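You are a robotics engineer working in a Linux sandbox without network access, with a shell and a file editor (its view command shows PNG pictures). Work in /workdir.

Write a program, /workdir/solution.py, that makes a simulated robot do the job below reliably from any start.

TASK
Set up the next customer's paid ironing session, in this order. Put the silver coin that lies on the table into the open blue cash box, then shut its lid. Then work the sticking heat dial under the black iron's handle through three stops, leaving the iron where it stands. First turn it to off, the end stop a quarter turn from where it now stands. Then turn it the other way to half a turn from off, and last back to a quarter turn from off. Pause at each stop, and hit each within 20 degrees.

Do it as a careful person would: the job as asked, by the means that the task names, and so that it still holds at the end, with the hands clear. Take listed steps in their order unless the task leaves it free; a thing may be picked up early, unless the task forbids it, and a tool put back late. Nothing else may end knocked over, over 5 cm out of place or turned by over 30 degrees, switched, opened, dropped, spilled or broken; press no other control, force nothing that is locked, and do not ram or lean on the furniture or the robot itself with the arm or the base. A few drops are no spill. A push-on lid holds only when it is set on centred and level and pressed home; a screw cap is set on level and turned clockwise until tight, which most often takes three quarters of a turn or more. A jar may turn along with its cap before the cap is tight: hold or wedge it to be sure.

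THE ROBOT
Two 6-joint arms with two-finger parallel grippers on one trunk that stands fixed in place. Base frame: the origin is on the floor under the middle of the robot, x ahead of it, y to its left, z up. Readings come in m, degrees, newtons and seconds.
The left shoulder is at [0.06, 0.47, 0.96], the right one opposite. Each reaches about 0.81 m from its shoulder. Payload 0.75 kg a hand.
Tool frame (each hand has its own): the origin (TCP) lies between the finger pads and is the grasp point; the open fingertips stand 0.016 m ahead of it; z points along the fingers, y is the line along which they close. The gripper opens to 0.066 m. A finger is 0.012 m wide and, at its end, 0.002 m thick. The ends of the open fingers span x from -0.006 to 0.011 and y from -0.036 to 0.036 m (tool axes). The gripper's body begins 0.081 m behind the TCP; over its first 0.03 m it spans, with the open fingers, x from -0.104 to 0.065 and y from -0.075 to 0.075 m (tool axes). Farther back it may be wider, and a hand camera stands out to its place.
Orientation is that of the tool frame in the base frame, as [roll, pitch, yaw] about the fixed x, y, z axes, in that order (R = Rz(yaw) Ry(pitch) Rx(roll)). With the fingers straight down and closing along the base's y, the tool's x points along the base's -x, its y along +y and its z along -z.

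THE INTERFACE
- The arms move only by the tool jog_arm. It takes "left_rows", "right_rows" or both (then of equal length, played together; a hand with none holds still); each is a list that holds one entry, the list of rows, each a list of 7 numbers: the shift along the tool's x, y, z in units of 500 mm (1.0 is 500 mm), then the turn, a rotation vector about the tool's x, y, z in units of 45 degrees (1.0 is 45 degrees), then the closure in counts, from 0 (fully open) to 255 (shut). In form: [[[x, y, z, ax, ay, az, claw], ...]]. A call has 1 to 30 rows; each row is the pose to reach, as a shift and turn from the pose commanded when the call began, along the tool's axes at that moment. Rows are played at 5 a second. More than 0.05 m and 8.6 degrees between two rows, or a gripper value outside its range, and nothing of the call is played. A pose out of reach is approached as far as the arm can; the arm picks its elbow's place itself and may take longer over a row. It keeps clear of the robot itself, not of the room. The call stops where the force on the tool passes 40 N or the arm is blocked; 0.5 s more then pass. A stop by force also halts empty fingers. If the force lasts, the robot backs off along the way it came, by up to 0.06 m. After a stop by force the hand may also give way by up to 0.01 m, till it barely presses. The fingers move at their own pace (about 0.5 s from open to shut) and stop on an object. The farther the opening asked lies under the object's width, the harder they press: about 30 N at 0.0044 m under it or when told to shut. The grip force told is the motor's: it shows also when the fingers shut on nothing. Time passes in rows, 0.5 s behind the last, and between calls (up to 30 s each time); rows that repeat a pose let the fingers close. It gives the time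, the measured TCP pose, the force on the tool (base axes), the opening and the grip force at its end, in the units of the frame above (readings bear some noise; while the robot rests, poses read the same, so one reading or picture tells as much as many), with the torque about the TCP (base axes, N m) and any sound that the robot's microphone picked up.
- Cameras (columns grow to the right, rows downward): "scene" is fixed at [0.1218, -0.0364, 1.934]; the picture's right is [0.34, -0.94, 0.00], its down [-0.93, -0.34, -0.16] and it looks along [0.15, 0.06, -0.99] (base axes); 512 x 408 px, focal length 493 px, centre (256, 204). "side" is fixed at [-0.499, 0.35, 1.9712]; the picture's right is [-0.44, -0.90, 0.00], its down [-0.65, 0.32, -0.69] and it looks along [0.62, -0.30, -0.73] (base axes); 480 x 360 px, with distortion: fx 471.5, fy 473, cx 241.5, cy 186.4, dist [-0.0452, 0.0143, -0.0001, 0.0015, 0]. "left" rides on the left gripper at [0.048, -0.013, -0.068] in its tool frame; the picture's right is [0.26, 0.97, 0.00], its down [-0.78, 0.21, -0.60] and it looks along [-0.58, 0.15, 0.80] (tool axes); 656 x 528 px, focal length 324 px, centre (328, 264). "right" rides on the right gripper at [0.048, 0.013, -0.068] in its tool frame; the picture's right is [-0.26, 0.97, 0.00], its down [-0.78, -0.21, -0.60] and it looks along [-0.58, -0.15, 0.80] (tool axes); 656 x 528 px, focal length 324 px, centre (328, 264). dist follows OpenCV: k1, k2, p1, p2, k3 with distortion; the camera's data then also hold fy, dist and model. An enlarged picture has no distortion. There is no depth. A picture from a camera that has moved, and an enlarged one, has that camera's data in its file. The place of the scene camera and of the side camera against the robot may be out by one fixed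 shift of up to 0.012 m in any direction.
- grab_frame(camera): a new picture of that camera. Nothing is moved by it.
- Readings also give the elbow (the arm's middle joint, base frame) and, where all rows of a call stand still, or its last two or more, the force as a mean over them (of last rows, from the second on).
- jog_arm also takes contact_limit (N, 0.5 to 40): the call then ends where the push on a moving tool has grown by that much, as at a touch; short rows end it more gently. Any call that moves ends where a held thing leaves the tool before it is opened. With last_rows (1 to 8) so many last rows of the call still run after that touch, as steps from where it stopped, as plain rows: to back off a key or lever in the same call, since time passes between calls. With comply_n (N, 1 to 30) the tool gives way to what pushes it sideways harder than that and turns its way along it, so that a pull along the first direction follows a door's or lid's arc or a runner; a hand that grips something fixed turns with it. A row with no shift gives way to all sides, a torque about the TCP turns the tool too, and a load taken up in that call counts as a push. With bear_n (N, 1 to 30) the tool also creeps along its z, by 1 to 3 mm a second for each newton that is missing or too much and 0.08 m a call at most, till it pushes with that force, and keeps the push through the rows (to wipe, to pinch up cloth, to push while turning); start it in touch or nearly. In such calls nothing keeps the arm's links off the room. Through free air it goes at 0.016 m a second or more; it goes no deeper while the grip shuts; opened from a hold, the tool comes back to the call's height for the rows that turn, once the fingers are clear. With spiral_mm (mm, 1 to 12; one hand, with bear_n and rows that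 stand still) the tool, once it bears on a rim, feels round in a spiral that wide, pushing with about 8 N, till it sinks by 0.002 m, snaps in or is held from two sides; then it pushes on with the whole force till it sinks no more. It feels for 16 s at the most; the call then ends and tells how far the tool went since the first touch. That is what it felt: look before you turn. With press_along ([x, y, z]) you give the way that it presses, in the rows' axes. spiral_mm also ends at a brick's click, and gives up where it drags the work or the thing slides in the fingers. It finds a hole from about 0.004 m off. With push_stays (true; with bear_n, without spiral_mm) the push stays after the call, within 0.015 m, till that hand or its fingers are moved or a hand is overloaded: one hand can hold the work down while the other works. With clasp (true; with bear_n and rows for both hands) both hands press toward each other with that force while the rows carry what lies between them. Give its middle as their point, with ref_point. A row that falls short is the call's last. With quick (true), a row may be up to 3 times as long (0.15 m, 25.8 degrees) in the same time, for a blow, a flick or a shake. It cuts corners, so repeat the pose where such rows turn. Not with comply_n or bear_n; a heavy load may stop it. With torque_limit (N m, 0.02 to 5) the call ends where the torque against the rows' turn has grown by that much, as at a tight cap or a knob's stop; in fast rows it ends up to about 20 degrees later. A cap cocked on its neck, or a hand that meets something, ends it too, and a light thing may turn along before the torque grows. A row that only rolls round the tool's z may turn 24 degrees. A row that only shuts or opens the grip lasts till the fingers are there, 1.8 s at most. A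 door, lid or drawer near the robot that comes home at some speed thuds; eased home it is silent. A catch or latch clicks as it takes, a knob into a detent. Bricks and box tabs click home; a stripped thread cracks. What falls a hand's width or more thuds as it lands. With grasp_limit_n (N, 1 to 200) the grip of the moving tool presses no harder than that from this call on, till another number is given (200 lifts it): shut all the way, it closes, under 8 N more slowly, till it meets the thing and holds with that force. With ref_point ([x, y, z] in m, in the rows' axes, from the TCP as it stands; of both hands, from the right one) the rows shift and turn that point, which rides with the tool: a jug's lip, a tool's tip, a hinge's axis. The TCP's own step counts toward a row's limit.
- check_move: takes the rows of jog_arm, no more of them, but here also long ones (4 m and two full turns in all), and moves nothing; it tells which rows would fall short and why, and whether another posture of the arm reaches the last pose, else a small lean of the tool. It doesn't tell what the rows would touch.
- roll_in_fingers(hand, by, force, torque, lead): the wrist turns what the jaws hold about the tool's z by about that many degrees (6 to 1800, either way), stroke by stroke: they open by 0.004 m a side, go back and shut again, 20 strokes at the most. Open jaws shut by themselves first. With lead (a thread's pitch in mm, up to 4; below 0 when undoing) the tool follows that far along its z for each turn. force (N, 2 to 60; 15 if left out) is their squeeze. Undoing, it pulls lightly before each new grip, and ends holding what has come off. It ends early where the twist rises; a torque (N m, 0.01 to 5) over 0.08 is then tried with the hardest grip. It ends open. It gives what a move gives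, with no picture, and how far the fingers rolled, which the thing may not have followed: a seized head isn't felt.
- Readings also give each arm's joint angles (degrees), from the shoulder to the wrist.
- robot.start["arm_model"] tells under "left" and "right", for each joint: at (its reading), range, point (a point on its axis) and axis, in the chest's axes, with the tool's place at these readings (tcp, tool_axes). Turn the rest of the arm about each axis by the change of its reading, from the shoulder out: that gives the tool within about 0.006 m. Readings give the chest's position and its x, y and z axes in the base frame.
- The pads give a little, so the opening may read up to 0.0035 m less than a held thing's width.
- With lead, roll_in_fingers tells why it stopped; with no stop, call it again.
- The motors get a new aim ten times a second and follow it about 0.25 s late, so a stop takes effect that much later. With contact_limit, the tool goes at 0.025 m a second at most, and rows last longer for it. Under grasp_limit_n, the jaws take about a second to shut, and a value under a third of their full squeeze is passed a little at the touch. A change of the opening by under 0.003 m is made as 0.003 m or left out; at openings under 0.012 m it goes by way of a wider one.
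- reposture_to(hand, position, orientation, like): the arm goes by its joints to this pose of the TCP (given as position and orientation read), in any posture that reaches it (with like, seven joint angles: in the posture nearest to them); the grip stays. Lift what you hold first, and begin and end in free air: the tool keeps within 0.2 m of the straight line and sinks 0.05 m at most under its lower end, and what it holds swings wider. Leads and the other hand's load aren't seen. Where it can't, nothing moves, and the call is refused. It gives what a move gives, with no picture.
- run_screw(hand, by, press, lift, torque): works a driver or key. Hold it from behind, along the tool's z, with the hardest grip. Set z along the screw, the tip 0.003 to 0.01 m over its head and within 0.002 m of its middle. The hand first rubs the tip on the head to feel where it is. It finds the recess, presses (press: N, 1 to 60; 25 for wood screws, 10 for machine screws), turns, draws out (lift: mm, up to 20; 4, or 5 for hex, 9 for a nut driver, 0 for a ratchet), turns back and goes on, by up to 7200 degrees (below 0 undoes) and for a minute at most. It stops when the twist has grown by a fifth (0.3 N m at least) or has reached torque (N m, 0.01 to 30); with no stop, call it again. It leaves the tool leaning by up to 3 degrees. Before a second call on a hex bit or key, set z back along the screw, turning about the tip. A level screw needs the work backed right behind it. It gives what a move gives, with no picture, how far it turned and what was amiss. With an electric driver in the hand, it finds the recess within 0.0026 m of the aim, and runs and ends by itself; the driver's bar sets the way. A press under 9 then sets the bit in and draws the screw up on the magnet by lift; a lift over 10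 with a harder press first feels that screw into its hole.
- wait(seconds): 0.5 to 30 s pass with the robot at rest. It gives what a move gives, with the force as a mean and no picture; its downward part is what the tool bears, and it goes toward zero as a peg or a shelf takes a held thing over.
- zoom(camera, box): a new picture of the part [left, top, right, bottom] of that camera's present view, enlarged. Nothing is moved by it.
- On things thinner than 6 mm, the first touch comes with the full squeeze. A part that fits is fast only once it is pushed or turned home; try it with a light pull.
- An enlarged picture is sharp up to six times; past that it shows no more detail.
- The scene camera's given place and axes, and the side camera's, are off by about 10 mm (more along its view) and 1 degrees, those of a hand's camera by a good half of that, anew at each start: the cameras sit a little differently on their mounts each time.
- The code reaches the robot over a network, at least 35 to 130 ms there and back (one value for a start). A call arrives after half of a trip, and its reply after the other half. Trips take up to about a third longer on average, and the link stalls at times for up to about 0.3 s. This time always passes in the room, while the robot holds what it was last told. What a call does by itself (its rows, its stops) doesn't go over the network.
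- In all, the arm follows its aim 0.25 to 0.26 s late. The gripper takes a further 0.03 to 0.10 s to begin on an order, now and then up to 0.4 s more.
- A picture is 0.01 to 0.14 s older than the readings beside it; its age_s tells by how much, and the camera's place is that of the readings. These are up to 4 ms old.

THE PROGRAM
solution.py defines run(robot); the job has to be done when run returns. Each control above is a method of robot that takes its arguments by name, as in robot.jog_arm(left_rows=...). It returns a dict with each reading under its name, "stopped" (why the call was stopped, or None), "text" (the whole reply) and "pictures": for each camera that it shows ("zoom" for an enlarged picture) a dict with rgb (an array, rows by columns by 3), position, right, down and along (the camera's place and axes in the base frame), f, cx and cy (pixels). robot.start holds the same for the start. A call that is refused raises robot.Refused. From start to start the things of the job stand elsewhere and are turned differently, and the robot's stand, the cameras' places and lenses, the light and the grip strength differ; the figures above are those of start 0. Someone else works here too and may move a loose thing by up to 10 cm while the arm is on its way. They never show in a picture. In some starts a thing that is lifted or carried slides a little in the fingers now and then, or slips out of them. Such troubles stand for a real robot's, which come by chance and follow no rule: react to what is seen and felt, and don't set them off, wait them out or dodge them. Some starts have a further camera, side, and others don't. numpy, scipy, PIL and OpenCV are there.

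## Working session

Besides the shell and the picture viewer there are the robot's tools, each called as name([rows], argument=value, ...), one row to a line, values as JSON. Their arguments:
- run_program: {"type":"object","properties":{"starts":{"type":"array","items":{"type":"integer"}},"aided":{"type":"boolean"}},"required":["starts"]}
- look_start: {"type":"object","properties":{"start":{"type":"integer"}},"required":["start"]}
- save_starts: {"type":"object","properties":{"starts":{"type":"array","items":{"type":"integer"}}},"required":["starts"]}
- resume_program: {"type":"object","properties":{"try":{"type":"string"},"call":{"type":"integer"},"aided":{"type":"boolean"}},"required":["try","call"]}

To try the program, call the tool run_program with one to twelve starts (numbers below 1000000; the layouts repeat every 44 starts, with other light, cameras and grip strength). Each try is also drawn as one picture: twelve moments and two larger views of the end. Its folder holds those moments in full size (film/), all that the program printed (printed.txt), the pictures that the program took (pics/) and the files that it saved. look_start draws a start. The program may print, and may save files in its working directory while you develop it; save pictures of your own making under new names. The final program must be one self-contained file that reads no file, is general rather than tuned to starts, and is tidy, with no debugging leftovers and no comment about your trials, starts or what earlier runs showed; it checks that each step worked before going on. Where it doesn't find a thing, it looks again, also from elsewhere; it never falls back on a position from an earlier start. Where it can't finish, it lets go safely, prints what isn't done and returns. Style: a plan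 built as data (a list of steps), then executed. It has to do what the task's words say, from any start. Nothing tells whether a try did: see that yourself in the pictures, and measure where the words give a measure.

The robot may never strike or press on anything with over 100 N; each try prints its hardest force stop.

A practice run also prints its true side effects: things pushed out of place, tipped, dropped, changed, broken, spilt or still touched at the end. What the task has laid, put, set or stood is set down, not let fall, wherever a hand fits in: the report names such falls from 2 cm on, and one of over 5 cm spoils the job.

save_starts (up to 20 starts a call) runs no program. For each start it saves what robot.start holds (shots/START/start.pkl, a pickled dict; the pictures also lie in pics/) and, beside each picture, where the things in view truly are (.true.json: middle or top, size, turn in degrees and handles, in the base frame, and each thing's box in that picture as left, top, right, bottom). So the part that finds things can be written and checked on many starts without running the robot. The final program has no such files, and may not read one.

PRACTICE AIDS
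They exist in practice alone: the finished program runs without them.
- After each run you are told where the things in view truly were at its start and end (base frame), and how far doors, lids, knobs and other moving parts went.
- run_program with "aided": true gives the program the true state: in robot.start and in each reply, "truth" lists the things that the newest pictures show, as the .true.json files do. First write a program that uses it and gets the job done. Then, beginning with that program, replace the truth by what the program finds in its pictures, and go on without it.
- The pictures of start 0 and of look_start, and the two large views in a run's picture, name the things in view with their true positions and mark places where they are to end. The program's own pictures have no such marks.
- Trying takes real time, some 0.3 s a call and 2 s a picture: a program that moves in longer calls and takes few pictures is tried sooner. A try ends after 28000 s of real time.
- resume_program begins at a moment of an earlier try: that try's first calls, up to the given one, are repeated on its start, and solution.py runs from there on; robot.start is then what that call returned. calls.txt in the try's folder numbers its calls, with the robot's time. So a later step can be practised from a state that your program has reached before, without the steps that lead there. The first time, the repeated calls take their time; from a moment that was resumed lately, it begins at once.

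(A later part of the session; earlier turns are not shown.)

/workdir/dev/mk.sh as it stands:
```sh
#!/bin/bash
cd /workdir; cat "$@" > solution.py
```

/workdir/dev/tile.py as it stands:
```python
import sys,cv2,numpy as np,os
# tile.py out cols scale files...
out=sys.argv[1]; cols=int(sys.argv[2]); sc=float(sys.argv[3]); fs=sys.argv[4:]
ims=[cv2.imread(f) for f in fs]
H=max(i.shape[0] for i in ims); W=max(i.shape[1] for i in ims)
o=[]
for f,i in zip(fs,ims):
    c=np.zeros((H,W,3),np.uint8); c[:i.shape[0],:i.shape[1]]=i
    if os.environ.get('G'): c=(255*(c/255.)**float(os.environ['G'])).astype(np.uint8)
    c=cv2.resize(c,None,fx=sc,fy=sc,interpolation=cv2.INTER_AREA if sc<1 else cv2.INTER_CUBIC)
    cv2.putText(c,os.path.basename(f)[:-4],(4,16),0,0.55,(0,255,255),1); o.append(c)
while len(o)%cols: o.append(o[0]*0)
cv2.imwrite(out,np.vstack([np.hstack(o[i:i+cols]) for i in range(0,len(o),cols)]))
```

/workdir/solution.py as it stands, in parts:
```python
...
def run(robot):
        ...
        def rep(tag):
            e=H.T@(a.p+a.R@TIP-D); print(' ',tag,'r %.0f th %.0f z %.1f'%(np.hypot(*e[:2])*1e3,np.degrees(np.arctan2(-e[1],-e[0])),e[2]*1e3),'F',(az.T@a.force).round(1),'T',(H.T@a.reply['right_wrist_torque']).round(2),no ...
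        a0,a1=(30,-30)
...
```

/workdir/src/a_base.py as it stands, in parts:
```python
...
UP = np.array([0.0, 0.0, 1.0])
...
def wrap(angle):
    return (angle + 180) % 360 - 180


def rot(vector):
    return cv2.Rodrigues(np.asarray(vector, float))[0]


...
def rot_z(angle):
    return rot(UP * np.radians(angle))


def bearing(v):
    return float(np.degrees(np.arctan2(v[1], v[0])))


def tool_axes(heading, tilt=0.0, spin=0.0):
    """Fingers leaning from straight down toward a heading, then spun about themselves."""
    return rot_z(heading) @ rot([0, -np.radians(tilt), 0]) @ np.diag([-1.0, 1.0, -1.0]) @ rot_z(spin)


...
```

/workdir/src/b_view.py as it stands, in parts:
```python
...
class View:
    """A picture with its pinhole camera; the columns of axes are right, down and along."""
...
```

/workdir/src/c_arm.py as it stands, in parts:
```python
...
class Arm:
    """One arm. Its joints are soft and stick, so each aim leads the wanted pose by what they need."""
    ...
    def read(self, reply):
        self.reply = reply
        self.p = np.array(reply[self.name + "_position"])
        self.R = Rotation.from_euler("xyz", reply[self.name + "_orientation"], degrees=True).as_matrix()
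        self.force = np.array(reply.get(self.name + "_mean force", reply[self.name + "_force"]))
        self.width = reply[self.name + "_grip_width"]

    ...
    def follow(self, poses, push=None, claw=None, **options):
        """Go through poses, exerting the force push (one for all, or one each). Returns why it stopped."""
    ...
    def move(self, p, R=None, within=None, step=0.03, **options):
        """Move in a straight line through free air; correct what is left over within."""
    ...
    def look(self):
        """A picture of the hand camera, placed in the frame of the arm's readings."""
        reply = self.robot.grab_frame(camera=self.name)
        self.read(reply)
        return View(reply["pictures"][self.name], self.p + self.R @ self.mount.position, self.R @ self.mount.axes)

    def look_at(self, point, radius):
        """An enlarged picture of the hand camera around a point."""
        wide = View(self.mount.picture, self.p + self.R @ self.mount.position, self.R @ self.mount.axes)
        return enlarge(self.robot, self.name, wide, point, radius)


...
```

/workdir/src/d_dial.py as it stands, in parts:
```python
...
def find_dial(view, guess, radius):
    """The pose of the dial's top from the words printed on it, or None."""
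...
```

run_program(starts=[39], aided=true)

```text
start 39: the program crashed; ended at 13 s after 13 calls; force stops 0; side effects: iron/dial is still touched; picture: runs/019_start39/film.png
truly, at the start (base frame, m): coin middle [0.366, -0.04, 0.781], turned 81.0 degrees; cash box middle [0.403, 0.137, 0.806], turned 5.0 degrees; cash box lid middle [0.391, 0.266, 0.914], turned to 105.0 degrees (shut 0.0, open 105.0); iron's heat dial middle [0.605, -0.197, 0.832], turned to 90.0 degrees (shut 0.0, open 270.0); coin middle [0.345, 0.137, 0.785], turned 15.0 degrees
truly, at the end (base frame, m): coin middle [0.366, -0.04, 0.781], turned 81.0 degrees; cash box middle [0.403, 0.137, 0.806], turned 5.0 degrees; cash box lid middle [0.391, 0.266, 0.914], turned to 105.0 degrees (shut 0.0, open 105.0); iron's heat dial middle [0.605, -0.197, 0.832], turned to 90.0 degrees (shut 0.0, open 270.0); iron middle [0.606, -0.212, 0.834], turned -84.0 degrees; coin middle [0.345, 0.137, 0.785], turned 15.0 degrees; green scarf middle [0.901, 0.045, 0.833], its own corners [[0.787, 0.215, 0.829], [0.786, -0.13, 0.83], [0.791, -0.128, 0.832], [0.792, 0.214, 0.832]], 28% lying open; maroon wrap middle [0.906, 0.042, 0.846], its own corners [[0.793, 0.215, 0.841], [0.792, -0.145, 0.842], [0.797, -0.139, 0.847], [0.797, 0.213, 0.846]], 29% lying open; striped towel middle [0.92, 0.043, 0.818], its own corners [[0.792, 0.221, 0.814], [0.792, -0.133, 0.815], [0.797, -0.134, 0.821], [0.797, 0.219, 0.82]], 27% lying open; cream shawl middle [0.929, 0.06, 0.865], its own corners [[0.807, 0.215, 0.863], [0.805, -0.094, 0.863], [0.81, -0.092, 0.869], [0.812, 0.213, 0.869]], 28% lying open; navy towel middle [0.932, 0.053, 0.794], its own corners [[0.807, 0.228, 0.791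], [0.808, -0.117, 0.79], [0.813, -0.117, 0.797], [0.812, 0.226, 0.797]], 28% lying open; cream trousers middle [0.603, -0.67, 0.775], its own corners (two of the hem, then the upper outer ends) [[0.236, -0.904, 0.754], [0.349, -1.093, 0.754], [0.978, -0.334, 0.782], [0.845, -0.227, 0.786]], the middle of its top edge [0.911, -0.281, 0.791], 56% lying open
truly, parts that move: cash box lid turns from 0 (shut) to 105 (open) degrees: 105 at the start, 105 to 105 on the way, 105 at the end; iron's heat dial turns from 0 (shut) to 270 (open) degrees: 90 at the start, 90 to 90 on the way, 90 at the end
  pre r 21 th 30 z 3.9 F [-0.6 -0.7  2.2] T [ 0.23 -0.11  0.32] 90.0 
  down r 20 th 34 z 1.3 F [-5.6 -0.1 18.4] T [-0.29 -0.01 -0.36] 90.0 
Traceback (most recent call last):
  File "solution.py", line 433, in run
    a.look(); a.look_at(a.p+a.R@TIP,0.015)
    ~~~~~~^^
  File "solution.py", line 272, in look
    self.read(reply)
    ~~~~~~~~~^^^^^^^
  File "solution.py", line 203, in read
    self.p = np.array(reply[self.name + "_position"])
                      ~~~~~^^^^^^^^^^^^^^^^^^^^^^^^^
KeyError: 'right_position'
```

```bash
cd /workdir; d=$(ls -d runs/*_start39 | tail -1); G=0.6 python dev/tile.py dev/t.png 3 0.95 $(ls $d/pics/*.png | tail -5)
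```

```text
(no output)
```

View /workdir/dev/t.png

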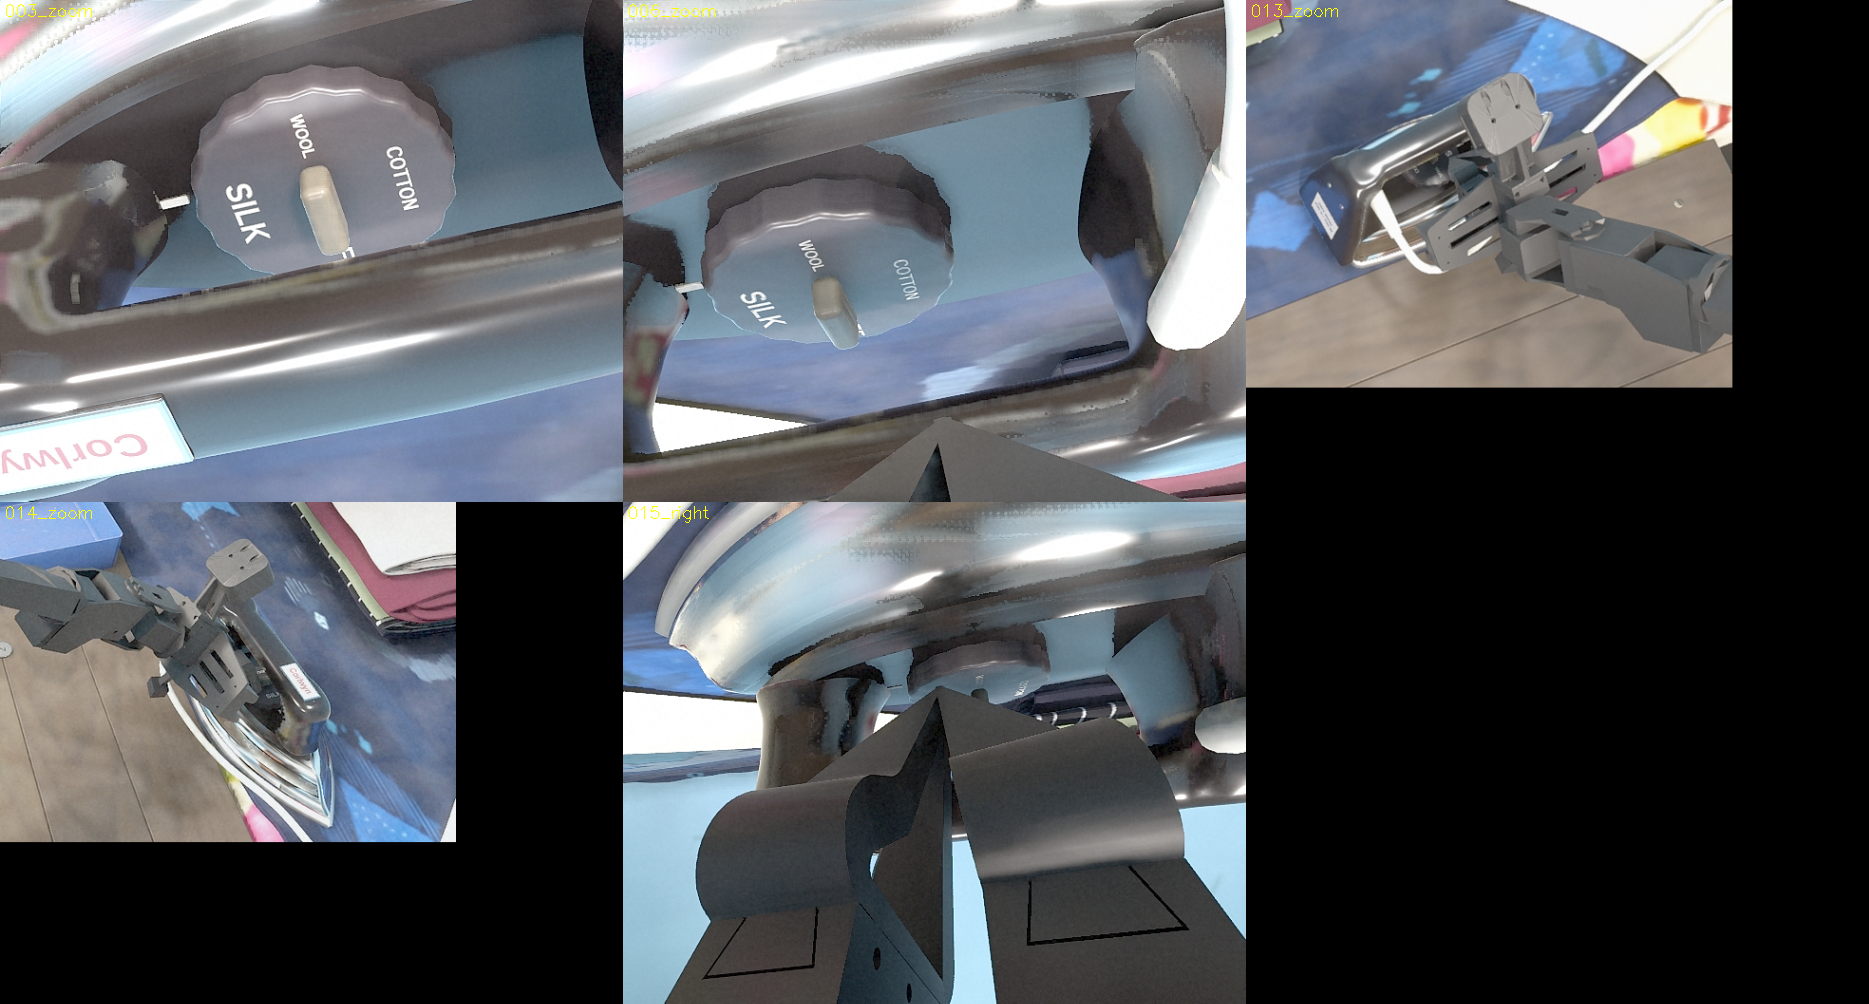

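```bash
cd /workdir; python - <<'E'
s=open('/workdir/src/c_arm.py').read()
s=s.replace("""        reply = self.robot.grab_frame(camera=self.name)
        self.read(reply)
        return View(reply["pictures"][self.name], self.p""","""        picture = self.robot.grab_frame(camera=self.name)["pictures"][self.name]
        return View(picture, self.p""")
open('/workdir/src/c_arm.py','w').write(s)
E
cat > dev/e9.py <<'E'
np.set_printoptions(precision=4,suppress=True,linewidth=160)
def things(o):
    T={}
    for t in o['truth']: T.setdefault(t['name'],t)
    return T
TIP=np.array([0.008,0,0.016])
CASES=[dict(tilt=49),dict(tilt=46),dict(tilt=43),dict(tilt=40),dict(tilt=36),dict(tilt=32),dict(tilt=38,a=45),dict(tilt=38,a=55)]
def run(robot):
    T=things(robot.start); D=np.array(T["iron's heat dial"]['centre'])+[0,0,.004]
    a=Arm(robot,'right')
    a.move([D[0]-0.17,D[1],1.02],tool_axes(0,0)); a.move(D+[-0.13,0,0.13])
    def now(): t=things(a.reply).get("iron's heat dial",{}); return t.get('now'),t.get('centre')[:2]
    def look(D):
        v=a.look_at(D,0.05); return find_dial(v,D,0.025)
    D,Rd=look(D); h=min((wrap(bearing(Rd[:,0])+s) for s in (90,-90)),key=lambda x:abs(x-20))
    H=rot_z(h); a.claw=255
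    for c in CASES:
        R=rot(np.cross(UP,Rd[:,2]))@tool_axes(h,c['tilt']); N=5
        def tipto(P,**kw): a.move(P-R@TIP,R,**kw)
        tipto(D+H@[-0.045,0,0.045])
        D,Rd=look(D); tip=a.p+a.R@TIP
        D=tip+rot(np.cross(Rd[:,2],UP))@(D-tip)
        arc=lambda t,z=0:D+H@rot_z(t)@[-c.get('r',0.0205),0,z]
        az=rot_z(bearing(a.p-a.hand*a.R[:,2]-a.shoulder))
        def rep(tag):
            e=H.T@(a.p+a.R@TIP-D); print(' ',tag,'r %.0f th %.0f tilt %.1f'%(np.hypot(*e[:2])*1e3,np.degrees(np.arctan2(-e[1],-e[0])),np.degrees(np.arccos(-Rd[:,2]@a.R[:,2]))),'F',(az.T@a.force).round(0),*now(),a.reply['stopped'] or '',end='')
        a0=c.get('a',30);a1=-a0
        tipto(arc(a0,0.010)+H@[-0.015,0,0.005]); tipto(arc(a0,0.006),within=0.0015,step=0.008); print(c,end='')
        P=lambda t,z=0:(arc(t,z)-R@TIP,R)
        a.follow([P(a0,0.003),P(a0),P(a0,-0.001),P(a0,-0.001)],push=np.outer([0,0,0.5,1],-UP*N)); rep('down')
        a.follow([P(t,-0.001) for t in list(np.linspace(a0,a1,9)[1:])+[a1]],push=-UP*N); rep('arc')
        a.follow([P(t,-0.001) for t in list(np.linspace(a1,a0,9)[1:])+[a0]],push=-UP*N); rep('back')
        here=a.p.copy(); a.follow([(here+UP*z+H@[-z*.4,0,0],R) for z in (0.001,0.004,0.008,0.008)]); print()
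        tipto(arc(a0,0.012)+H@[-0.02,0,0.005])
E
dev/mk.sh src/[a-d]_*.py dev/e9.py
```

```text
(no output)
```

run_program(starts=[39,10], aided=true)

```text
start 39: the program ran to its end; ended at 119 s after 88 calls; force stops 0; side effects: none; picture: runs/020_start39/film.png
truly, at the start (base frame, m): coin middle [0.366, -0.04, 0.781], turned 81.0 degrees; cash box middle [0.403, 0.137, 0.806], turned 5.0 degrees; cash box lid middle [0.391, 0.266, 0.914], turned to 105.0 degrees (shut 0.0, open 105.0); iron's heat dial middle [0.605, -0.197, 0.832], turned to 90.0 degrees (shut 0.0, open 270.0); coin middle [0.345, 0.137, 0.785], turned 15.0 degrees
truly, at the end (base frame, m): coin middle [0.366, -0.04, 0.781], turned 81.0 degrees; cash box middle [0.403, 0.137, 0.806], turned 5.0 degrees; cash box lid middle [0.391, 0.266, 0.914], turned to 105.0 degrees (shut 0.0, open 105.0); iron's heat dial middle [0.628, -0.188, 0.832], turned to 15.1 degrees (shut 0.0, open 270.0); iron middle [0.63, -0.202, 0.834], turned -81.0 degrees; coin middle [0.345, 0.137, 0.785], turned 15.0 degrees; maroon wrap middle [0.906, 0.042, 0.846], its own corners [[0.793, 0.215, 0.841], [0.792, -0.145, 0.842], [0.797, -0.139, 0.847], [0.797, 0.213, 0.846]], 29% lying open; green scarf middle [0.901, 0.045, 0.833], its own corners [[0.787, 0.215, 0.829], [0.786, -0.13, 0.83], [0.791, -0.128, 0.832], [0.792, 0.214, 0.832]], 28% lying open; striped towel middle [0.92, 0.043, 0.818], its own corners [[0.792, 0.221, 0.814], [0.792, -0.133, 0.815], [0.797, -0.134, 0.821], [0.797, 0.219, 0.82]], 27% lying open; cream shawl middle [0.929, 0.06, 0.865], its own corners [[0.807, 0.215, 0.863], [0.805, -0.094, 0.863], [0.81, -0.092, 0.869], [0.812, 0.213, 0.869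]], 28% lying open; navy towel middle [0.932, 0.053, 0.794], its own corners [[0.807, 0.228, 0.791], [0.808, -0.117, 0.79], [0.813, -0.117, 0.797], [0.812, 0.226, 0.797]], 28% lying open
truly, parts that move: cash box lid turns from 0 (shut) to 105 (open) degrees: 105 at the start, 105 to 105 on the way, 105 at the end; iron's heat dial turns from 0 (shut) to 270 (open) degrees: 90 at the start, -0 to 91.2 on the way, 15.1 at the end
{'tilt': 49}  down r 20 th 29 tilt 48.6 F [-12.   1.  16.] 90.0 [0.605, -0.197]   arc r 20 th -38 tilt 48.8 F [-12.  -1.  15.] 90.0 [0.605, -0.197]   back r 19 th 26 tilt 48.5 F [-6.  2. 13.] 90.0 [0.605, -0.197] 
{'tilt': 46}  down r 20 th 27 tilt 46.1 F [-8.  1. 12.] 90.0 [0.605, -0.197]   arc r 21 th -37 tilt 46.1 F [-13.  -1.  10.] 90.0 [0.605, -0.197]   back r 20 th 27 tilt 45.9 F [-5.  2.  7.] 91.2 [0.605, -0.197] 
{'tilt': 43}  down r 21 th 35 tilt 43.1 F [-7.  1. 14.] 91.2 [0.605, -0.197]   arc r 19 th -31 tilt 43.2 F [-15.  -1.  10.] 35.3 [0.605, -0.197]   back r 19 th 15 tilt 43.0 F [-9.  5. 11.] 74.6 [0.605, -0.197] 
{'tilt': 40}  down r 21 th 32 tilt 40.3 F [-0.  2. 19.] 78.5 [0.605, -0.197]   arc r 20 th -33 tilt 40.5 F [-14.  -0.  13.] 20.9 [0.605, -0.197]   back r 21 th 19 tilt 40.3 F [-4.  5. 14.] 66.3 [0.605, -0.197] 
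{'tilt': 36}  down r 21 th 24 tilt 36.0 F [-6.  1. 14.] 68.0 [0.607, -0.197]   arc r 22 th -36 tilt 36.4 F [-15.  -1.   9.] 19.1 [0.607, -0.197]   back r 22 th 4 tilt 36.1 F [-10.   2.   8.] 49.9 [0.607, -0.197] 
{'tilt': 32}  down r 22 th 27 tilt 31.6 F [ 1.  3. 11.] 50.2 [0.61, -0.196]   arc r 24 th -32 tilt 31.5 F [-20.   1.   9.] -0.0 [0.61, -0.196]   back r 23 th 14 tilt 31.2 F [-21.   3.   8.] 36.3 [0.611, -0.196] 
{'tilt': 38, 'a': 45}  down r 20 th 40 tilt 37.7 F [-9. -1. 14.] 36.8 [0.614, -0.196]   arc r 17 th -44 tilt 37.7 F [-22.  -2.  10.] -0.0 [0.617, -0.193]   back r 20 th 35 tilt 37.4 F [-20.   1.  10.] 44.5 [0.618, -0.193] 
{'tilt': 38, 'a': 55}  down r 21 th 58 tilt 38.3 F [ 3.  1. 12.] 47.1 [0.621, -0.192]   arc r 14 th -53 tilt 38.3 F [-23.  -0.  11.] -0.0 [0.627, -0.188]   back r 23 th 44 tilt 37.1 F [-20.   3.   6.] 15.1 [0.628, -0.188]

start 10: the program ran to its end; ended at 122 s after 91 calls; force stops 0; side effects: none; picture: runs/020_start10/film.png
truly, at the start (base frame, m): coin middle [0.447, -0.04, 0.781], turned 39.0 degrees; cash box middle [0.333, 0.156, 0.806], turned -56.0 degrees; cash box lid middle [0.441, 0.228, 0.914], turned to 105.0 degrees (shut 0.0, open 105.0); iron's heat dial middle [0.589, -0.285, 0.832], turned to 90.0 degrees (shut 0.0, open 270.0); coin middle [0.305, 0.207, 0.785], turned -47.0 degrees
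truly, at the end (base frame, m): coin middle [0.447, -0.04, 0.781], turned 39.0 degrees; cash box middle [0.333, 0.156, 0.806], turned -56.0 degrees; cash box lid middle [0.441, 0.228, 0.914], turned to 105.0 degrees (shut 0.0, open 105.0); iron's heat dial middle [0.62, -0.274, 0.832], turned to 109.8 degrees (shut 0.0, open 270.0); iron middle [0.615, -0.261, 0.834], turned 113.0 degrees; coin middle [0.305, 0.207, 0.785], turned -47.0 degrees; cream trousers middle [0.553, -0.67, 0.775], its own corners (two of the hem, then the upper outer ends) [[0.186, -0.904, 0.754], [0.299, -1.092, 0.754], [0.928, -0.334, 0.782], [0.795, -0.227, 0.786]], the middle of its top edge [0.861, -0.281, 0.791], 56% lying open; maroon wrap middle [0.856, 0.042, 0.846], its own corners [[0.743, 0.215, 0.841], [0.742, -0.145, 0.842], [0.747, -0.139, 0.847], [0.747, 0.213, 0.846]], 29% lying open; green scarf middle [0.851, 0.045, 0.833], its own corners [[0.737, 0.216, 0.829], [0.736, -0.13, 0.83], [0.741, -0.127, 0.832], [0.742, 0.214, 0.832]], 28% lying open
truly, parts that move: cash box lid turns from 0 (shut) to 105 (open) degrees: 105 at the start, 105 to 105 on the way, 105 at the end; iron's heat dial turns from 0 (shut) to 270 (open) degrees: 90 at the start, 16.9 to 110.1 on the way, 109.8 at the end
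{'tilt': 49}  down r 19 th 19 tilt 49.3 F [-11.  -0.  12.] 90.0 [0.589, -0.285]   arc r 22 th -43 tilt 49.6 F [-11.  -2.  10.] 90.0 [0.589, -0.285]   back r 17 th 19 tilt 49.5 F [-8.  3. 12.] 90.0 [0.589, -0.285] 
{'tilt': 46}  down r 19 th 24 tilt 46.2 F [-10.   0.  14.] 89.7 [0.591, -0.284]   arc r 20 th -36 tilt 46.7 F [-10.  -2.  13.] 89.7 [0.591, -0.284]   back r 19 th 29 tilt 46.4 F [-11.   1.  13.] 89.7 [0.591, -0.284] 
{'tilt': 43}  down r 20 th 29 tilt 43.1 F [-4. -1. 11.] 90.2 [0.592, -0.284]   arc r 19 th -27 tilt 43.4 F [-10.  -3.  12.] 41.9 [0.592, -0.284]   back r 20 th 27 tilt 43.0 F [-14.   1.  12.] 87.9 [0.592, -0.284] 
{'tilt': 40}  down r 20 th 26 tilt 40.3 F [-9. -1. 15.] 88.9 [0.595, -0.283]   arc r 19 th -27 tilt 40.5 F [-12.  -3.  12.] 45.8 [0.595, -0.283]   back r 20 th 29 tilt 40.2 F [-15.   0.  12.] 91.6 [0.595, -0.283] 
{'tilt': 36}  down r 21 th 28 tilt 35.9 F [-2.  1. 16.] 94.3 [0.598, -0.281]   arc r 20 th -29 tilt 36.3 F [-14.  -2.  13.] 46.9 [0.598, -0.281]   back r 20 th 33 tilt 36.0 F [-15.   1.  13.] 97.8 [0.598, -0.281] 
{'tilt': 32}  down r 20 th 33 tilt 32.3 F [ 2. -1. 15.] 100.1 [0.602, -0.28]   arc r 18 th -27 tilt 32.3 F [-16.  -1.   8.] 54.2 [0.602, -0.28]   back r 19 th 35 tilt 32.3 F [-16.   1.   9.] 100.4 [0.602, -0.28] 
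{'tilt': 38, 'a': 45}  down r 20 th 45 tilt 38.0 F [-5. -1. 12.] 101.0 [0.607, -0.278]   arc r 19 th -48 tilt 38.3 F [-16.  -2.   8.] 34.7 [0.607, -0.278]   back r 21 th 51 tilt 38.3 F [-16.   2.   9.] 101.2 [0.607, -0.278] 
{'tilt': 38, 'a': 55}  down r 21 th 56 tilt 38.0 F [-5. -2. 14.] 104.0 [0.614, -0.275]   arc r 23 th -60 tilt 37.9 F [-16.  -1.   9.] 16.9 [0.614, -0.275]   back r 26 th 57 tilt 37.5 F [-18.  -1.   9.] 110.1 [0.62, -0.274]
```

```bash
cd /workdir; cat > dev/e9.py <<'E'
np.set_printoptions(precision=4,suppress=True,linewidth=160)
def things(o):
    T={}
    for t in o['truth']: T.setdefault(t['name'],t)
    return T
CASES=[dict(spin=0,a=30,r=0.022),dict(spin=0,a=40,r=0.022),dict(spin=90,a=30),dict(spin=90,a=45),dict(spin=90,a=55),dict(spin=90,a=45,tilt=50),dict(spin=90,a=60,tilt=55)]
def run(robot):
    T=things(robot.start); D=np.array(T["iron's heat dial"]['centre'])+[0,0,.004]
    a=Arm(robot,'right')
    a.move([D[0]-0.17,D[1],1.02],tool_axes(0,0)); a.move(D+[-0.13,0,0.13])
    def now(): t=things(a.reply).get("iron's heat dial",{}); return t.get('now'),t.get('centre')[:2]
    def look(D):
        v=a.look_at(D,0.05); d=find_dial(v,D,0.025); print('q%.1f'%v.quality,end=' '); return d
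    D,Rd=look(D); h=min((wrap(bearing(Rd[:,0])+s) for s in (90,-90)),key=lambda x:abs(x-20))
    H=rot_z(h); a.claw=255; spin=0
    for c in CASES:
        R=rot(np.cross(UP,Rd[:,2]))@tool_axes(h,c.get('tilt',42),c['spin']); N=5
        TIP=np.array([0.008,0,0.016]) if c['spin']==0 else np.array([0.003,-0.0015,0.016])
        def tipto(P,**kw): a.move(P-R@TIP,R,**kw)
        if c['spin']!=spin: a.move(a.p+H@[-0.04,0,0.07]); tipto(D+H@[-0.08,0,0.09]); spin=c['spin']
        tipto(D+H@([-0.05,0,0.04] if spin==0 else [-0.06,-0.012,0.028]))
        D,Rd=look(D); tip=a.p+a.R@TIP
        D=tip+rot(np.cross(Rd[:,2],UP))@(D-tip)
        arc=lambda t,z=0:D+H@(rot_z(t)@[-c.get('r',0.0205),0,z]-[max(z,0)*0.7,0,0])
        az=rot_z(bearing(a.p-a.hand*a.R[:,2]-a.shoulder))
        def rep(tag):
            e=H.T@(a.p+a.R@TIP-D); print(' ',tag,'r %.0f th %.0f z %.1f'%(np.hypot(*e[:2])*1e3,np.degrees(np.arctan2(-e[1],-e[0])),e[2]*1e3),'F',(az.T@a.force).round(0),*now(),a.reply['stopped'] or '',end='')
        a0=c.get('a',30);a1=-a0
        tipto(arc(a0,0.015)); tipto(arc(a0,0.006),within=0.0015,step=0.008); print(c,end='')
        P=lambda t,z=0:(arc(t,z)-R@TIP,R)
        a.follow([P(a0,0.003),P(a0),P(a0,-0.001),P(a0,-0.001)],push=np.outer([0,0,0.5,1],-UP*N)); rep('down')
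        a.follow([P(t,-0.001) for t in list(np.linspace(a0,a1,9)[1:])+[a1]],push=-UP*N); rep('arc')
        a.follow([P(t,-0.001) for t in list(np.linspace(a1,a0,9)[1:])+[a0]],push=-UP*N); rep('back')
        here=a.p.copy(); a.follow([(here+UP*z+H@[-z*.7,0,0],R) for z in (0.001,0.004,0.008,0.016)]); print()
E
dev/mk.sh src/[a-d]_*.py dev/e9.py
```

```text
(no output)
```

run_program(starts=[39,10], aided=true)

```text
start 39: the program ran to its end; ended at 89 s after 70 calls; force stops 0; side effects: none; picture: runs/021_start39/film.png
truly, at the start (base frame, m): coin middle [0.366, -0.04, 0.781], turned 81.0 degrees; cash box middle [0.403, 0.137, 0.806], turned 5.0 degrees; cash box lid middle [0.391, 0.266, 0.914], turned to 105.0 degrees (shut 0.0, open 105.0); iron's heat dial middle [0.605, -0.197, 0.832], turned to 90.0 degrees (shut 0.0, open 270.0); coin middle [0.345, 0.137, 0.785], turned 15.0 degrees
truly, at the end (base frame, m): coin middle [0.366, -0.04, 0.781], turned 81.0 degrees; cash box middle [0.403, 0.137, 0.806], turned 5.0 degrees; cash box lid middle [0.391, 0.266, 0.914], turned to 105.0 degrees (shut 0.0, open 105.0); iron's heat dial middle [0.607, -0.196, 0.832], turned to 79.5 degrees (shut 0.0, open 270.0); iron middle [0.608, -0.211, 0.834], turned -84.0 degrees; coin middle [0.345, 0.137, 0.785], turned 15.0 degrees; green scarf middle [0.901, 0.045, 0.833], its own corners [[0.787, 0.215, 0.829], [0.786, -0.13, 0.83], [0.791, -0.128, 0.832], [0.792, 0.214, 0.832]], 28% lying open; maroon wrap middle [0.906, 0.042, 0.846], its own corners [[0.793, 0.215, 0.841], [0.792, -0.145, 0.842], [0.797, -0.139, 0.847], [0.797, 0.213, 0.846]], 29% lying open; striped towel middle [0.92, 0.043, 0.818], its own corners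 [[0.792, 0.221, 0.814], [0.792, -0.133, 0.815], [0.797, -0.134, 0.821], [0.797, 0.219, 0.82]], 27% lying open; cream shawl middle [0.929, 0.06, 0.865], its own corners [[0.807, 0.215, 0.863], [0.805, -0.094, 0.863], [0.81, -0.092, 0.869], [0.812, 0.213, 0.869]], 28% lying open; navy towel middle [0.932, 0.053, 0.794], its own corners [[0.807, 0.228, 0.791], [0.808, -0.117, 0.79], [0.813, -0.117, 0.797], [0.812, 0.226, 0.797]], 28% lying open
truly, parts that move: cash box lid turns from 0 (shut) to 105 (open) degrees: 105 at the start, 105 to 105 on the way, 105 at the end; iron's heat dial turns from 0 (shut) to 270 (open) degrees: 90 at the start, -0 to 91.6 on the way, 79.5 at the end
q2.4 q2.4 {'spin': 0, 'a': 30, 'r': 0.022}  down r 24 th 26 z -0.4 F [-18.   2.  16.] 91.6 [0.605, -0.197]   arc r 27 th -41 z -0.9 F [-14.   3.  12.] 29.0 [0.606, -0.196]   back r 25 th -3 z -2.2 F [-14.   8.  13.] 66.2 [0.606, -0.196] 
q2.5 {'spin': 0, 'a': 40, 'r': 0.022}  down r 21 th 40 z 0.5 F [-13.   1.  13.] 68.3 [0.606, -0.196]   arc r 21 th -44 z 0.3 F [-20.   1.  11.] -0.0 [0.606, -0.196]   back r 18 th 40 z 0.5 F [-16.   2.  11.] 72.3 [0.606, -0.196] 
q2.4 {'spin': 90, 'a': 30}  down r 22 th 39 z 0.1 F [-11.   3.  14.] 73.7 [0.606, -0.196]   arc r 16 th -22 z -0.1 F [-16.  -1.  11.] 18.0 [0.606, -0.196]   back r 19 th 25 z 0.3 F [-5.  2.  8.] 56.9 [0.606, -0.196] 
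q2.5 {'spin': 90, 'a': 45}  down r 21 th 44 z -0.5 F [-9.  2. 14.] 59.5 [0.606, -0.196]   arc r 16 th -32 z -1.0 F [-21.  -2.  15.] -0.0 [0.606, -0.196]   back r 20 th 44 z -0.4 F [-13.   3.  12.] 72.6 [0.606, -0.196] 
q2.4 {'spin': 90, 'a': 55}  down r 19 th 54 z -0.5 F [-9.  1. 14.] 76.8 [0.606, -0.196]   arc r 17 th -55 z -0.7 F [-20.  -4.  12.] -0.0 [0.607, -0.196]   back r 15 th 29 z -0.3 F [-15.   4.  13.] 67.0 [0.607, -0.196] 
q2.4 {'spin': 90, 'a': 45, 'tilt': 50}  down r 30 th 18 z 25.2 F [-13.   1.   4.] 79.5 [0.607, -0.196]   arc r 27 th 23 z 18.2 F [-12.   1.   6.] 79.5 [0.607, -0.196]   back r 22 th 14 z 9.9 F [-13.  -0.   5.] 79.5 [0.607, -0.196] 
q1.8 {'spin': 90, 'a': 60, 'tilt': 55}  down r 21 th 17 z 12.6 F [ 1.  0. -3.] 79.5 [0.607, -0.196]   arc r 20 th 20 z 12.7 F [2. 0. 0.] 79.5 [0.607, -0.196]   back r 20 th 20 z 12.9 F [-4.  0.  3.] 79.5 [0.607, -0.196]

start 10: the program ran to its end; ended at 103 s after 73 calls; force stops 0; side effects: none; picture: runs/021_start10/film.png
truly, at the start (base frame, m): coin middle [0.447, -0.04, 0.781], turned 39.0 degrees; cash box middle [0.333, 0.156, 0.806], turned -56.0 degrees; cash box lid middle [0.441, 0.228, 0.914], turned to 105.0 degrees (shut 0.0, open 105.0); iron's heat dial middle [0.589, -0.285, 0.832], turned to 90.0 degrees (shut 0.0, open 270.0); coin middle [0.305, 0.207, 0.785], turned -47.0 degrees
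truly, at the end (base frame, m): coin middle [0.447, -0.04, 0.781], turned 39.0 degrees; cash box middle [0.333, 0.156, 0.806], turned -56.0 degrees; cash box lid middle [0.441, 0.228, 0.914], turned to 105.0 degrees (shut 0.0, open 105.0); iron's heat dial middle [0.589, -0.285, 0.832], turned to 90.4 degrees (shut 0.0, open 270.0); iron middle [0.583, -0.271, 0.834], turned 114.0 degrees; coin middle [0.305, 0.207, 0.785], turned -47.0 degrees; cream trousers middle [0.553, -0.67, 0.775], its own corners (two of the hem, then the upper outer ends) [[0.186, -0.904, 0.754], [0.299, -1.092, 0.754], [0.928, -0.334, 0.782], [0.795, -0.227, 0.786]], the middle of its top edge [0.861, -0.281, 0.791], 56% lying open
truly, parts that move: cash box lid turns from 0 (shut) to 105 (open) degrees: 105 at the start, 105 to 105 on the way, 105 at the end; iron's heat dial turns from 0 (shut) to 270 (open) degrees: 90 at the start, -0 to 100.6 on the way, 90.4 at the end
q2.3 q2.3 {'spin': 0, 'a': 30, 'r': 0.022}  down r 24 th 32 z 0.9 F [-9. -0. 13.] 93.3 [0.589, -0.285]   arc r 21 th -30 z 0.8 F [-15.  -0.  14.] 34.3 [0.589, -0.285]   back r 21 th 29 z 0.8 F [-12.   3.  13.] 89.9 [0.589, -0.285] 
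q2.2 {'spin': 0, 'a': 40, 'r': 0.022}  down r 23 th 42 z 0.6 F [-7. -1. 15.] 94.7 [0.589, -0.285]   arc r 19 th -36 z 1.0 F [-12.  -3.  14.] 20.3 [0.589, -0.285]   back r 22 th 47 z 0.7 F [-12.   2.  13.] 98.4 [0.589, -0.285] 
q2.8 {'spin': 90, 'a': 30}  down r 22 th 27 z 0.2 F [-10.  -2.  14.] 100.6 [0.589, -0.285]   arc r 19 th -18 z 0.5 F [-13.  -3.  15.] 62.5 [0.589, -0.285]   back r 18 th 19 z 0.5 F [-14.   2.  14.] 96.3 [0.589, -0.285] 
q2.7 {'spin': 90, 'a': 45}  down r 21 th 41 z 0.5 F [-10.  -1.  14.] 97.8 [0.589, -0.285]   arc r 17 th -30 z 0.6 F [-9. -5. 12.] 34.5 [0.589, -0.285]   back r 19 th 40 z 0.4 F [-15.   1.  12.] 87.1 [0.589, -0.285] 
q2.6 {'spin': 90, 'a': 55}  down r 25 th 60 z 0.4 F [-6. -3. 15.] 95.6 [0.589, -0.285]   arc r 14 th -35 z 0.6 F [-15.  -4.  15.] -0.0 [0.589, -0.285]   back r 23 th 61 z 0.5 F [-14.   1.  13.] 92.6 [0.589, -0.285] 
q2.7 {'spin': 90, 'a': 45, 'tilt': 50}  down r 22 th 47 z -0.4 F [-8.  0. 13.] 94.1 [0.589, -0.285]   arc r 17 th -38 z 0.0 F [-10.  -3.  10.] 18.7 [0.589, -0.285]   back r 20 th 47 z -0.3 F [-13.  -0.  11.] 86.0 [0.589, -0.285] 
q2.2 {'spin': 90, 'a': 60, 'tilt': 55}  down r 20 th 61 z -0.0 F [-8.  1. 13.] 87.5 [0.589, -0.285]   arc r 16 th -55 z 0.3 F [-12.  -5.  10.] -0.0 [0.589, -0.285]   back r 20 th 65 z -0.1 F [-13.   1.   9.] 90.1 [0.589, -0.285]
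```

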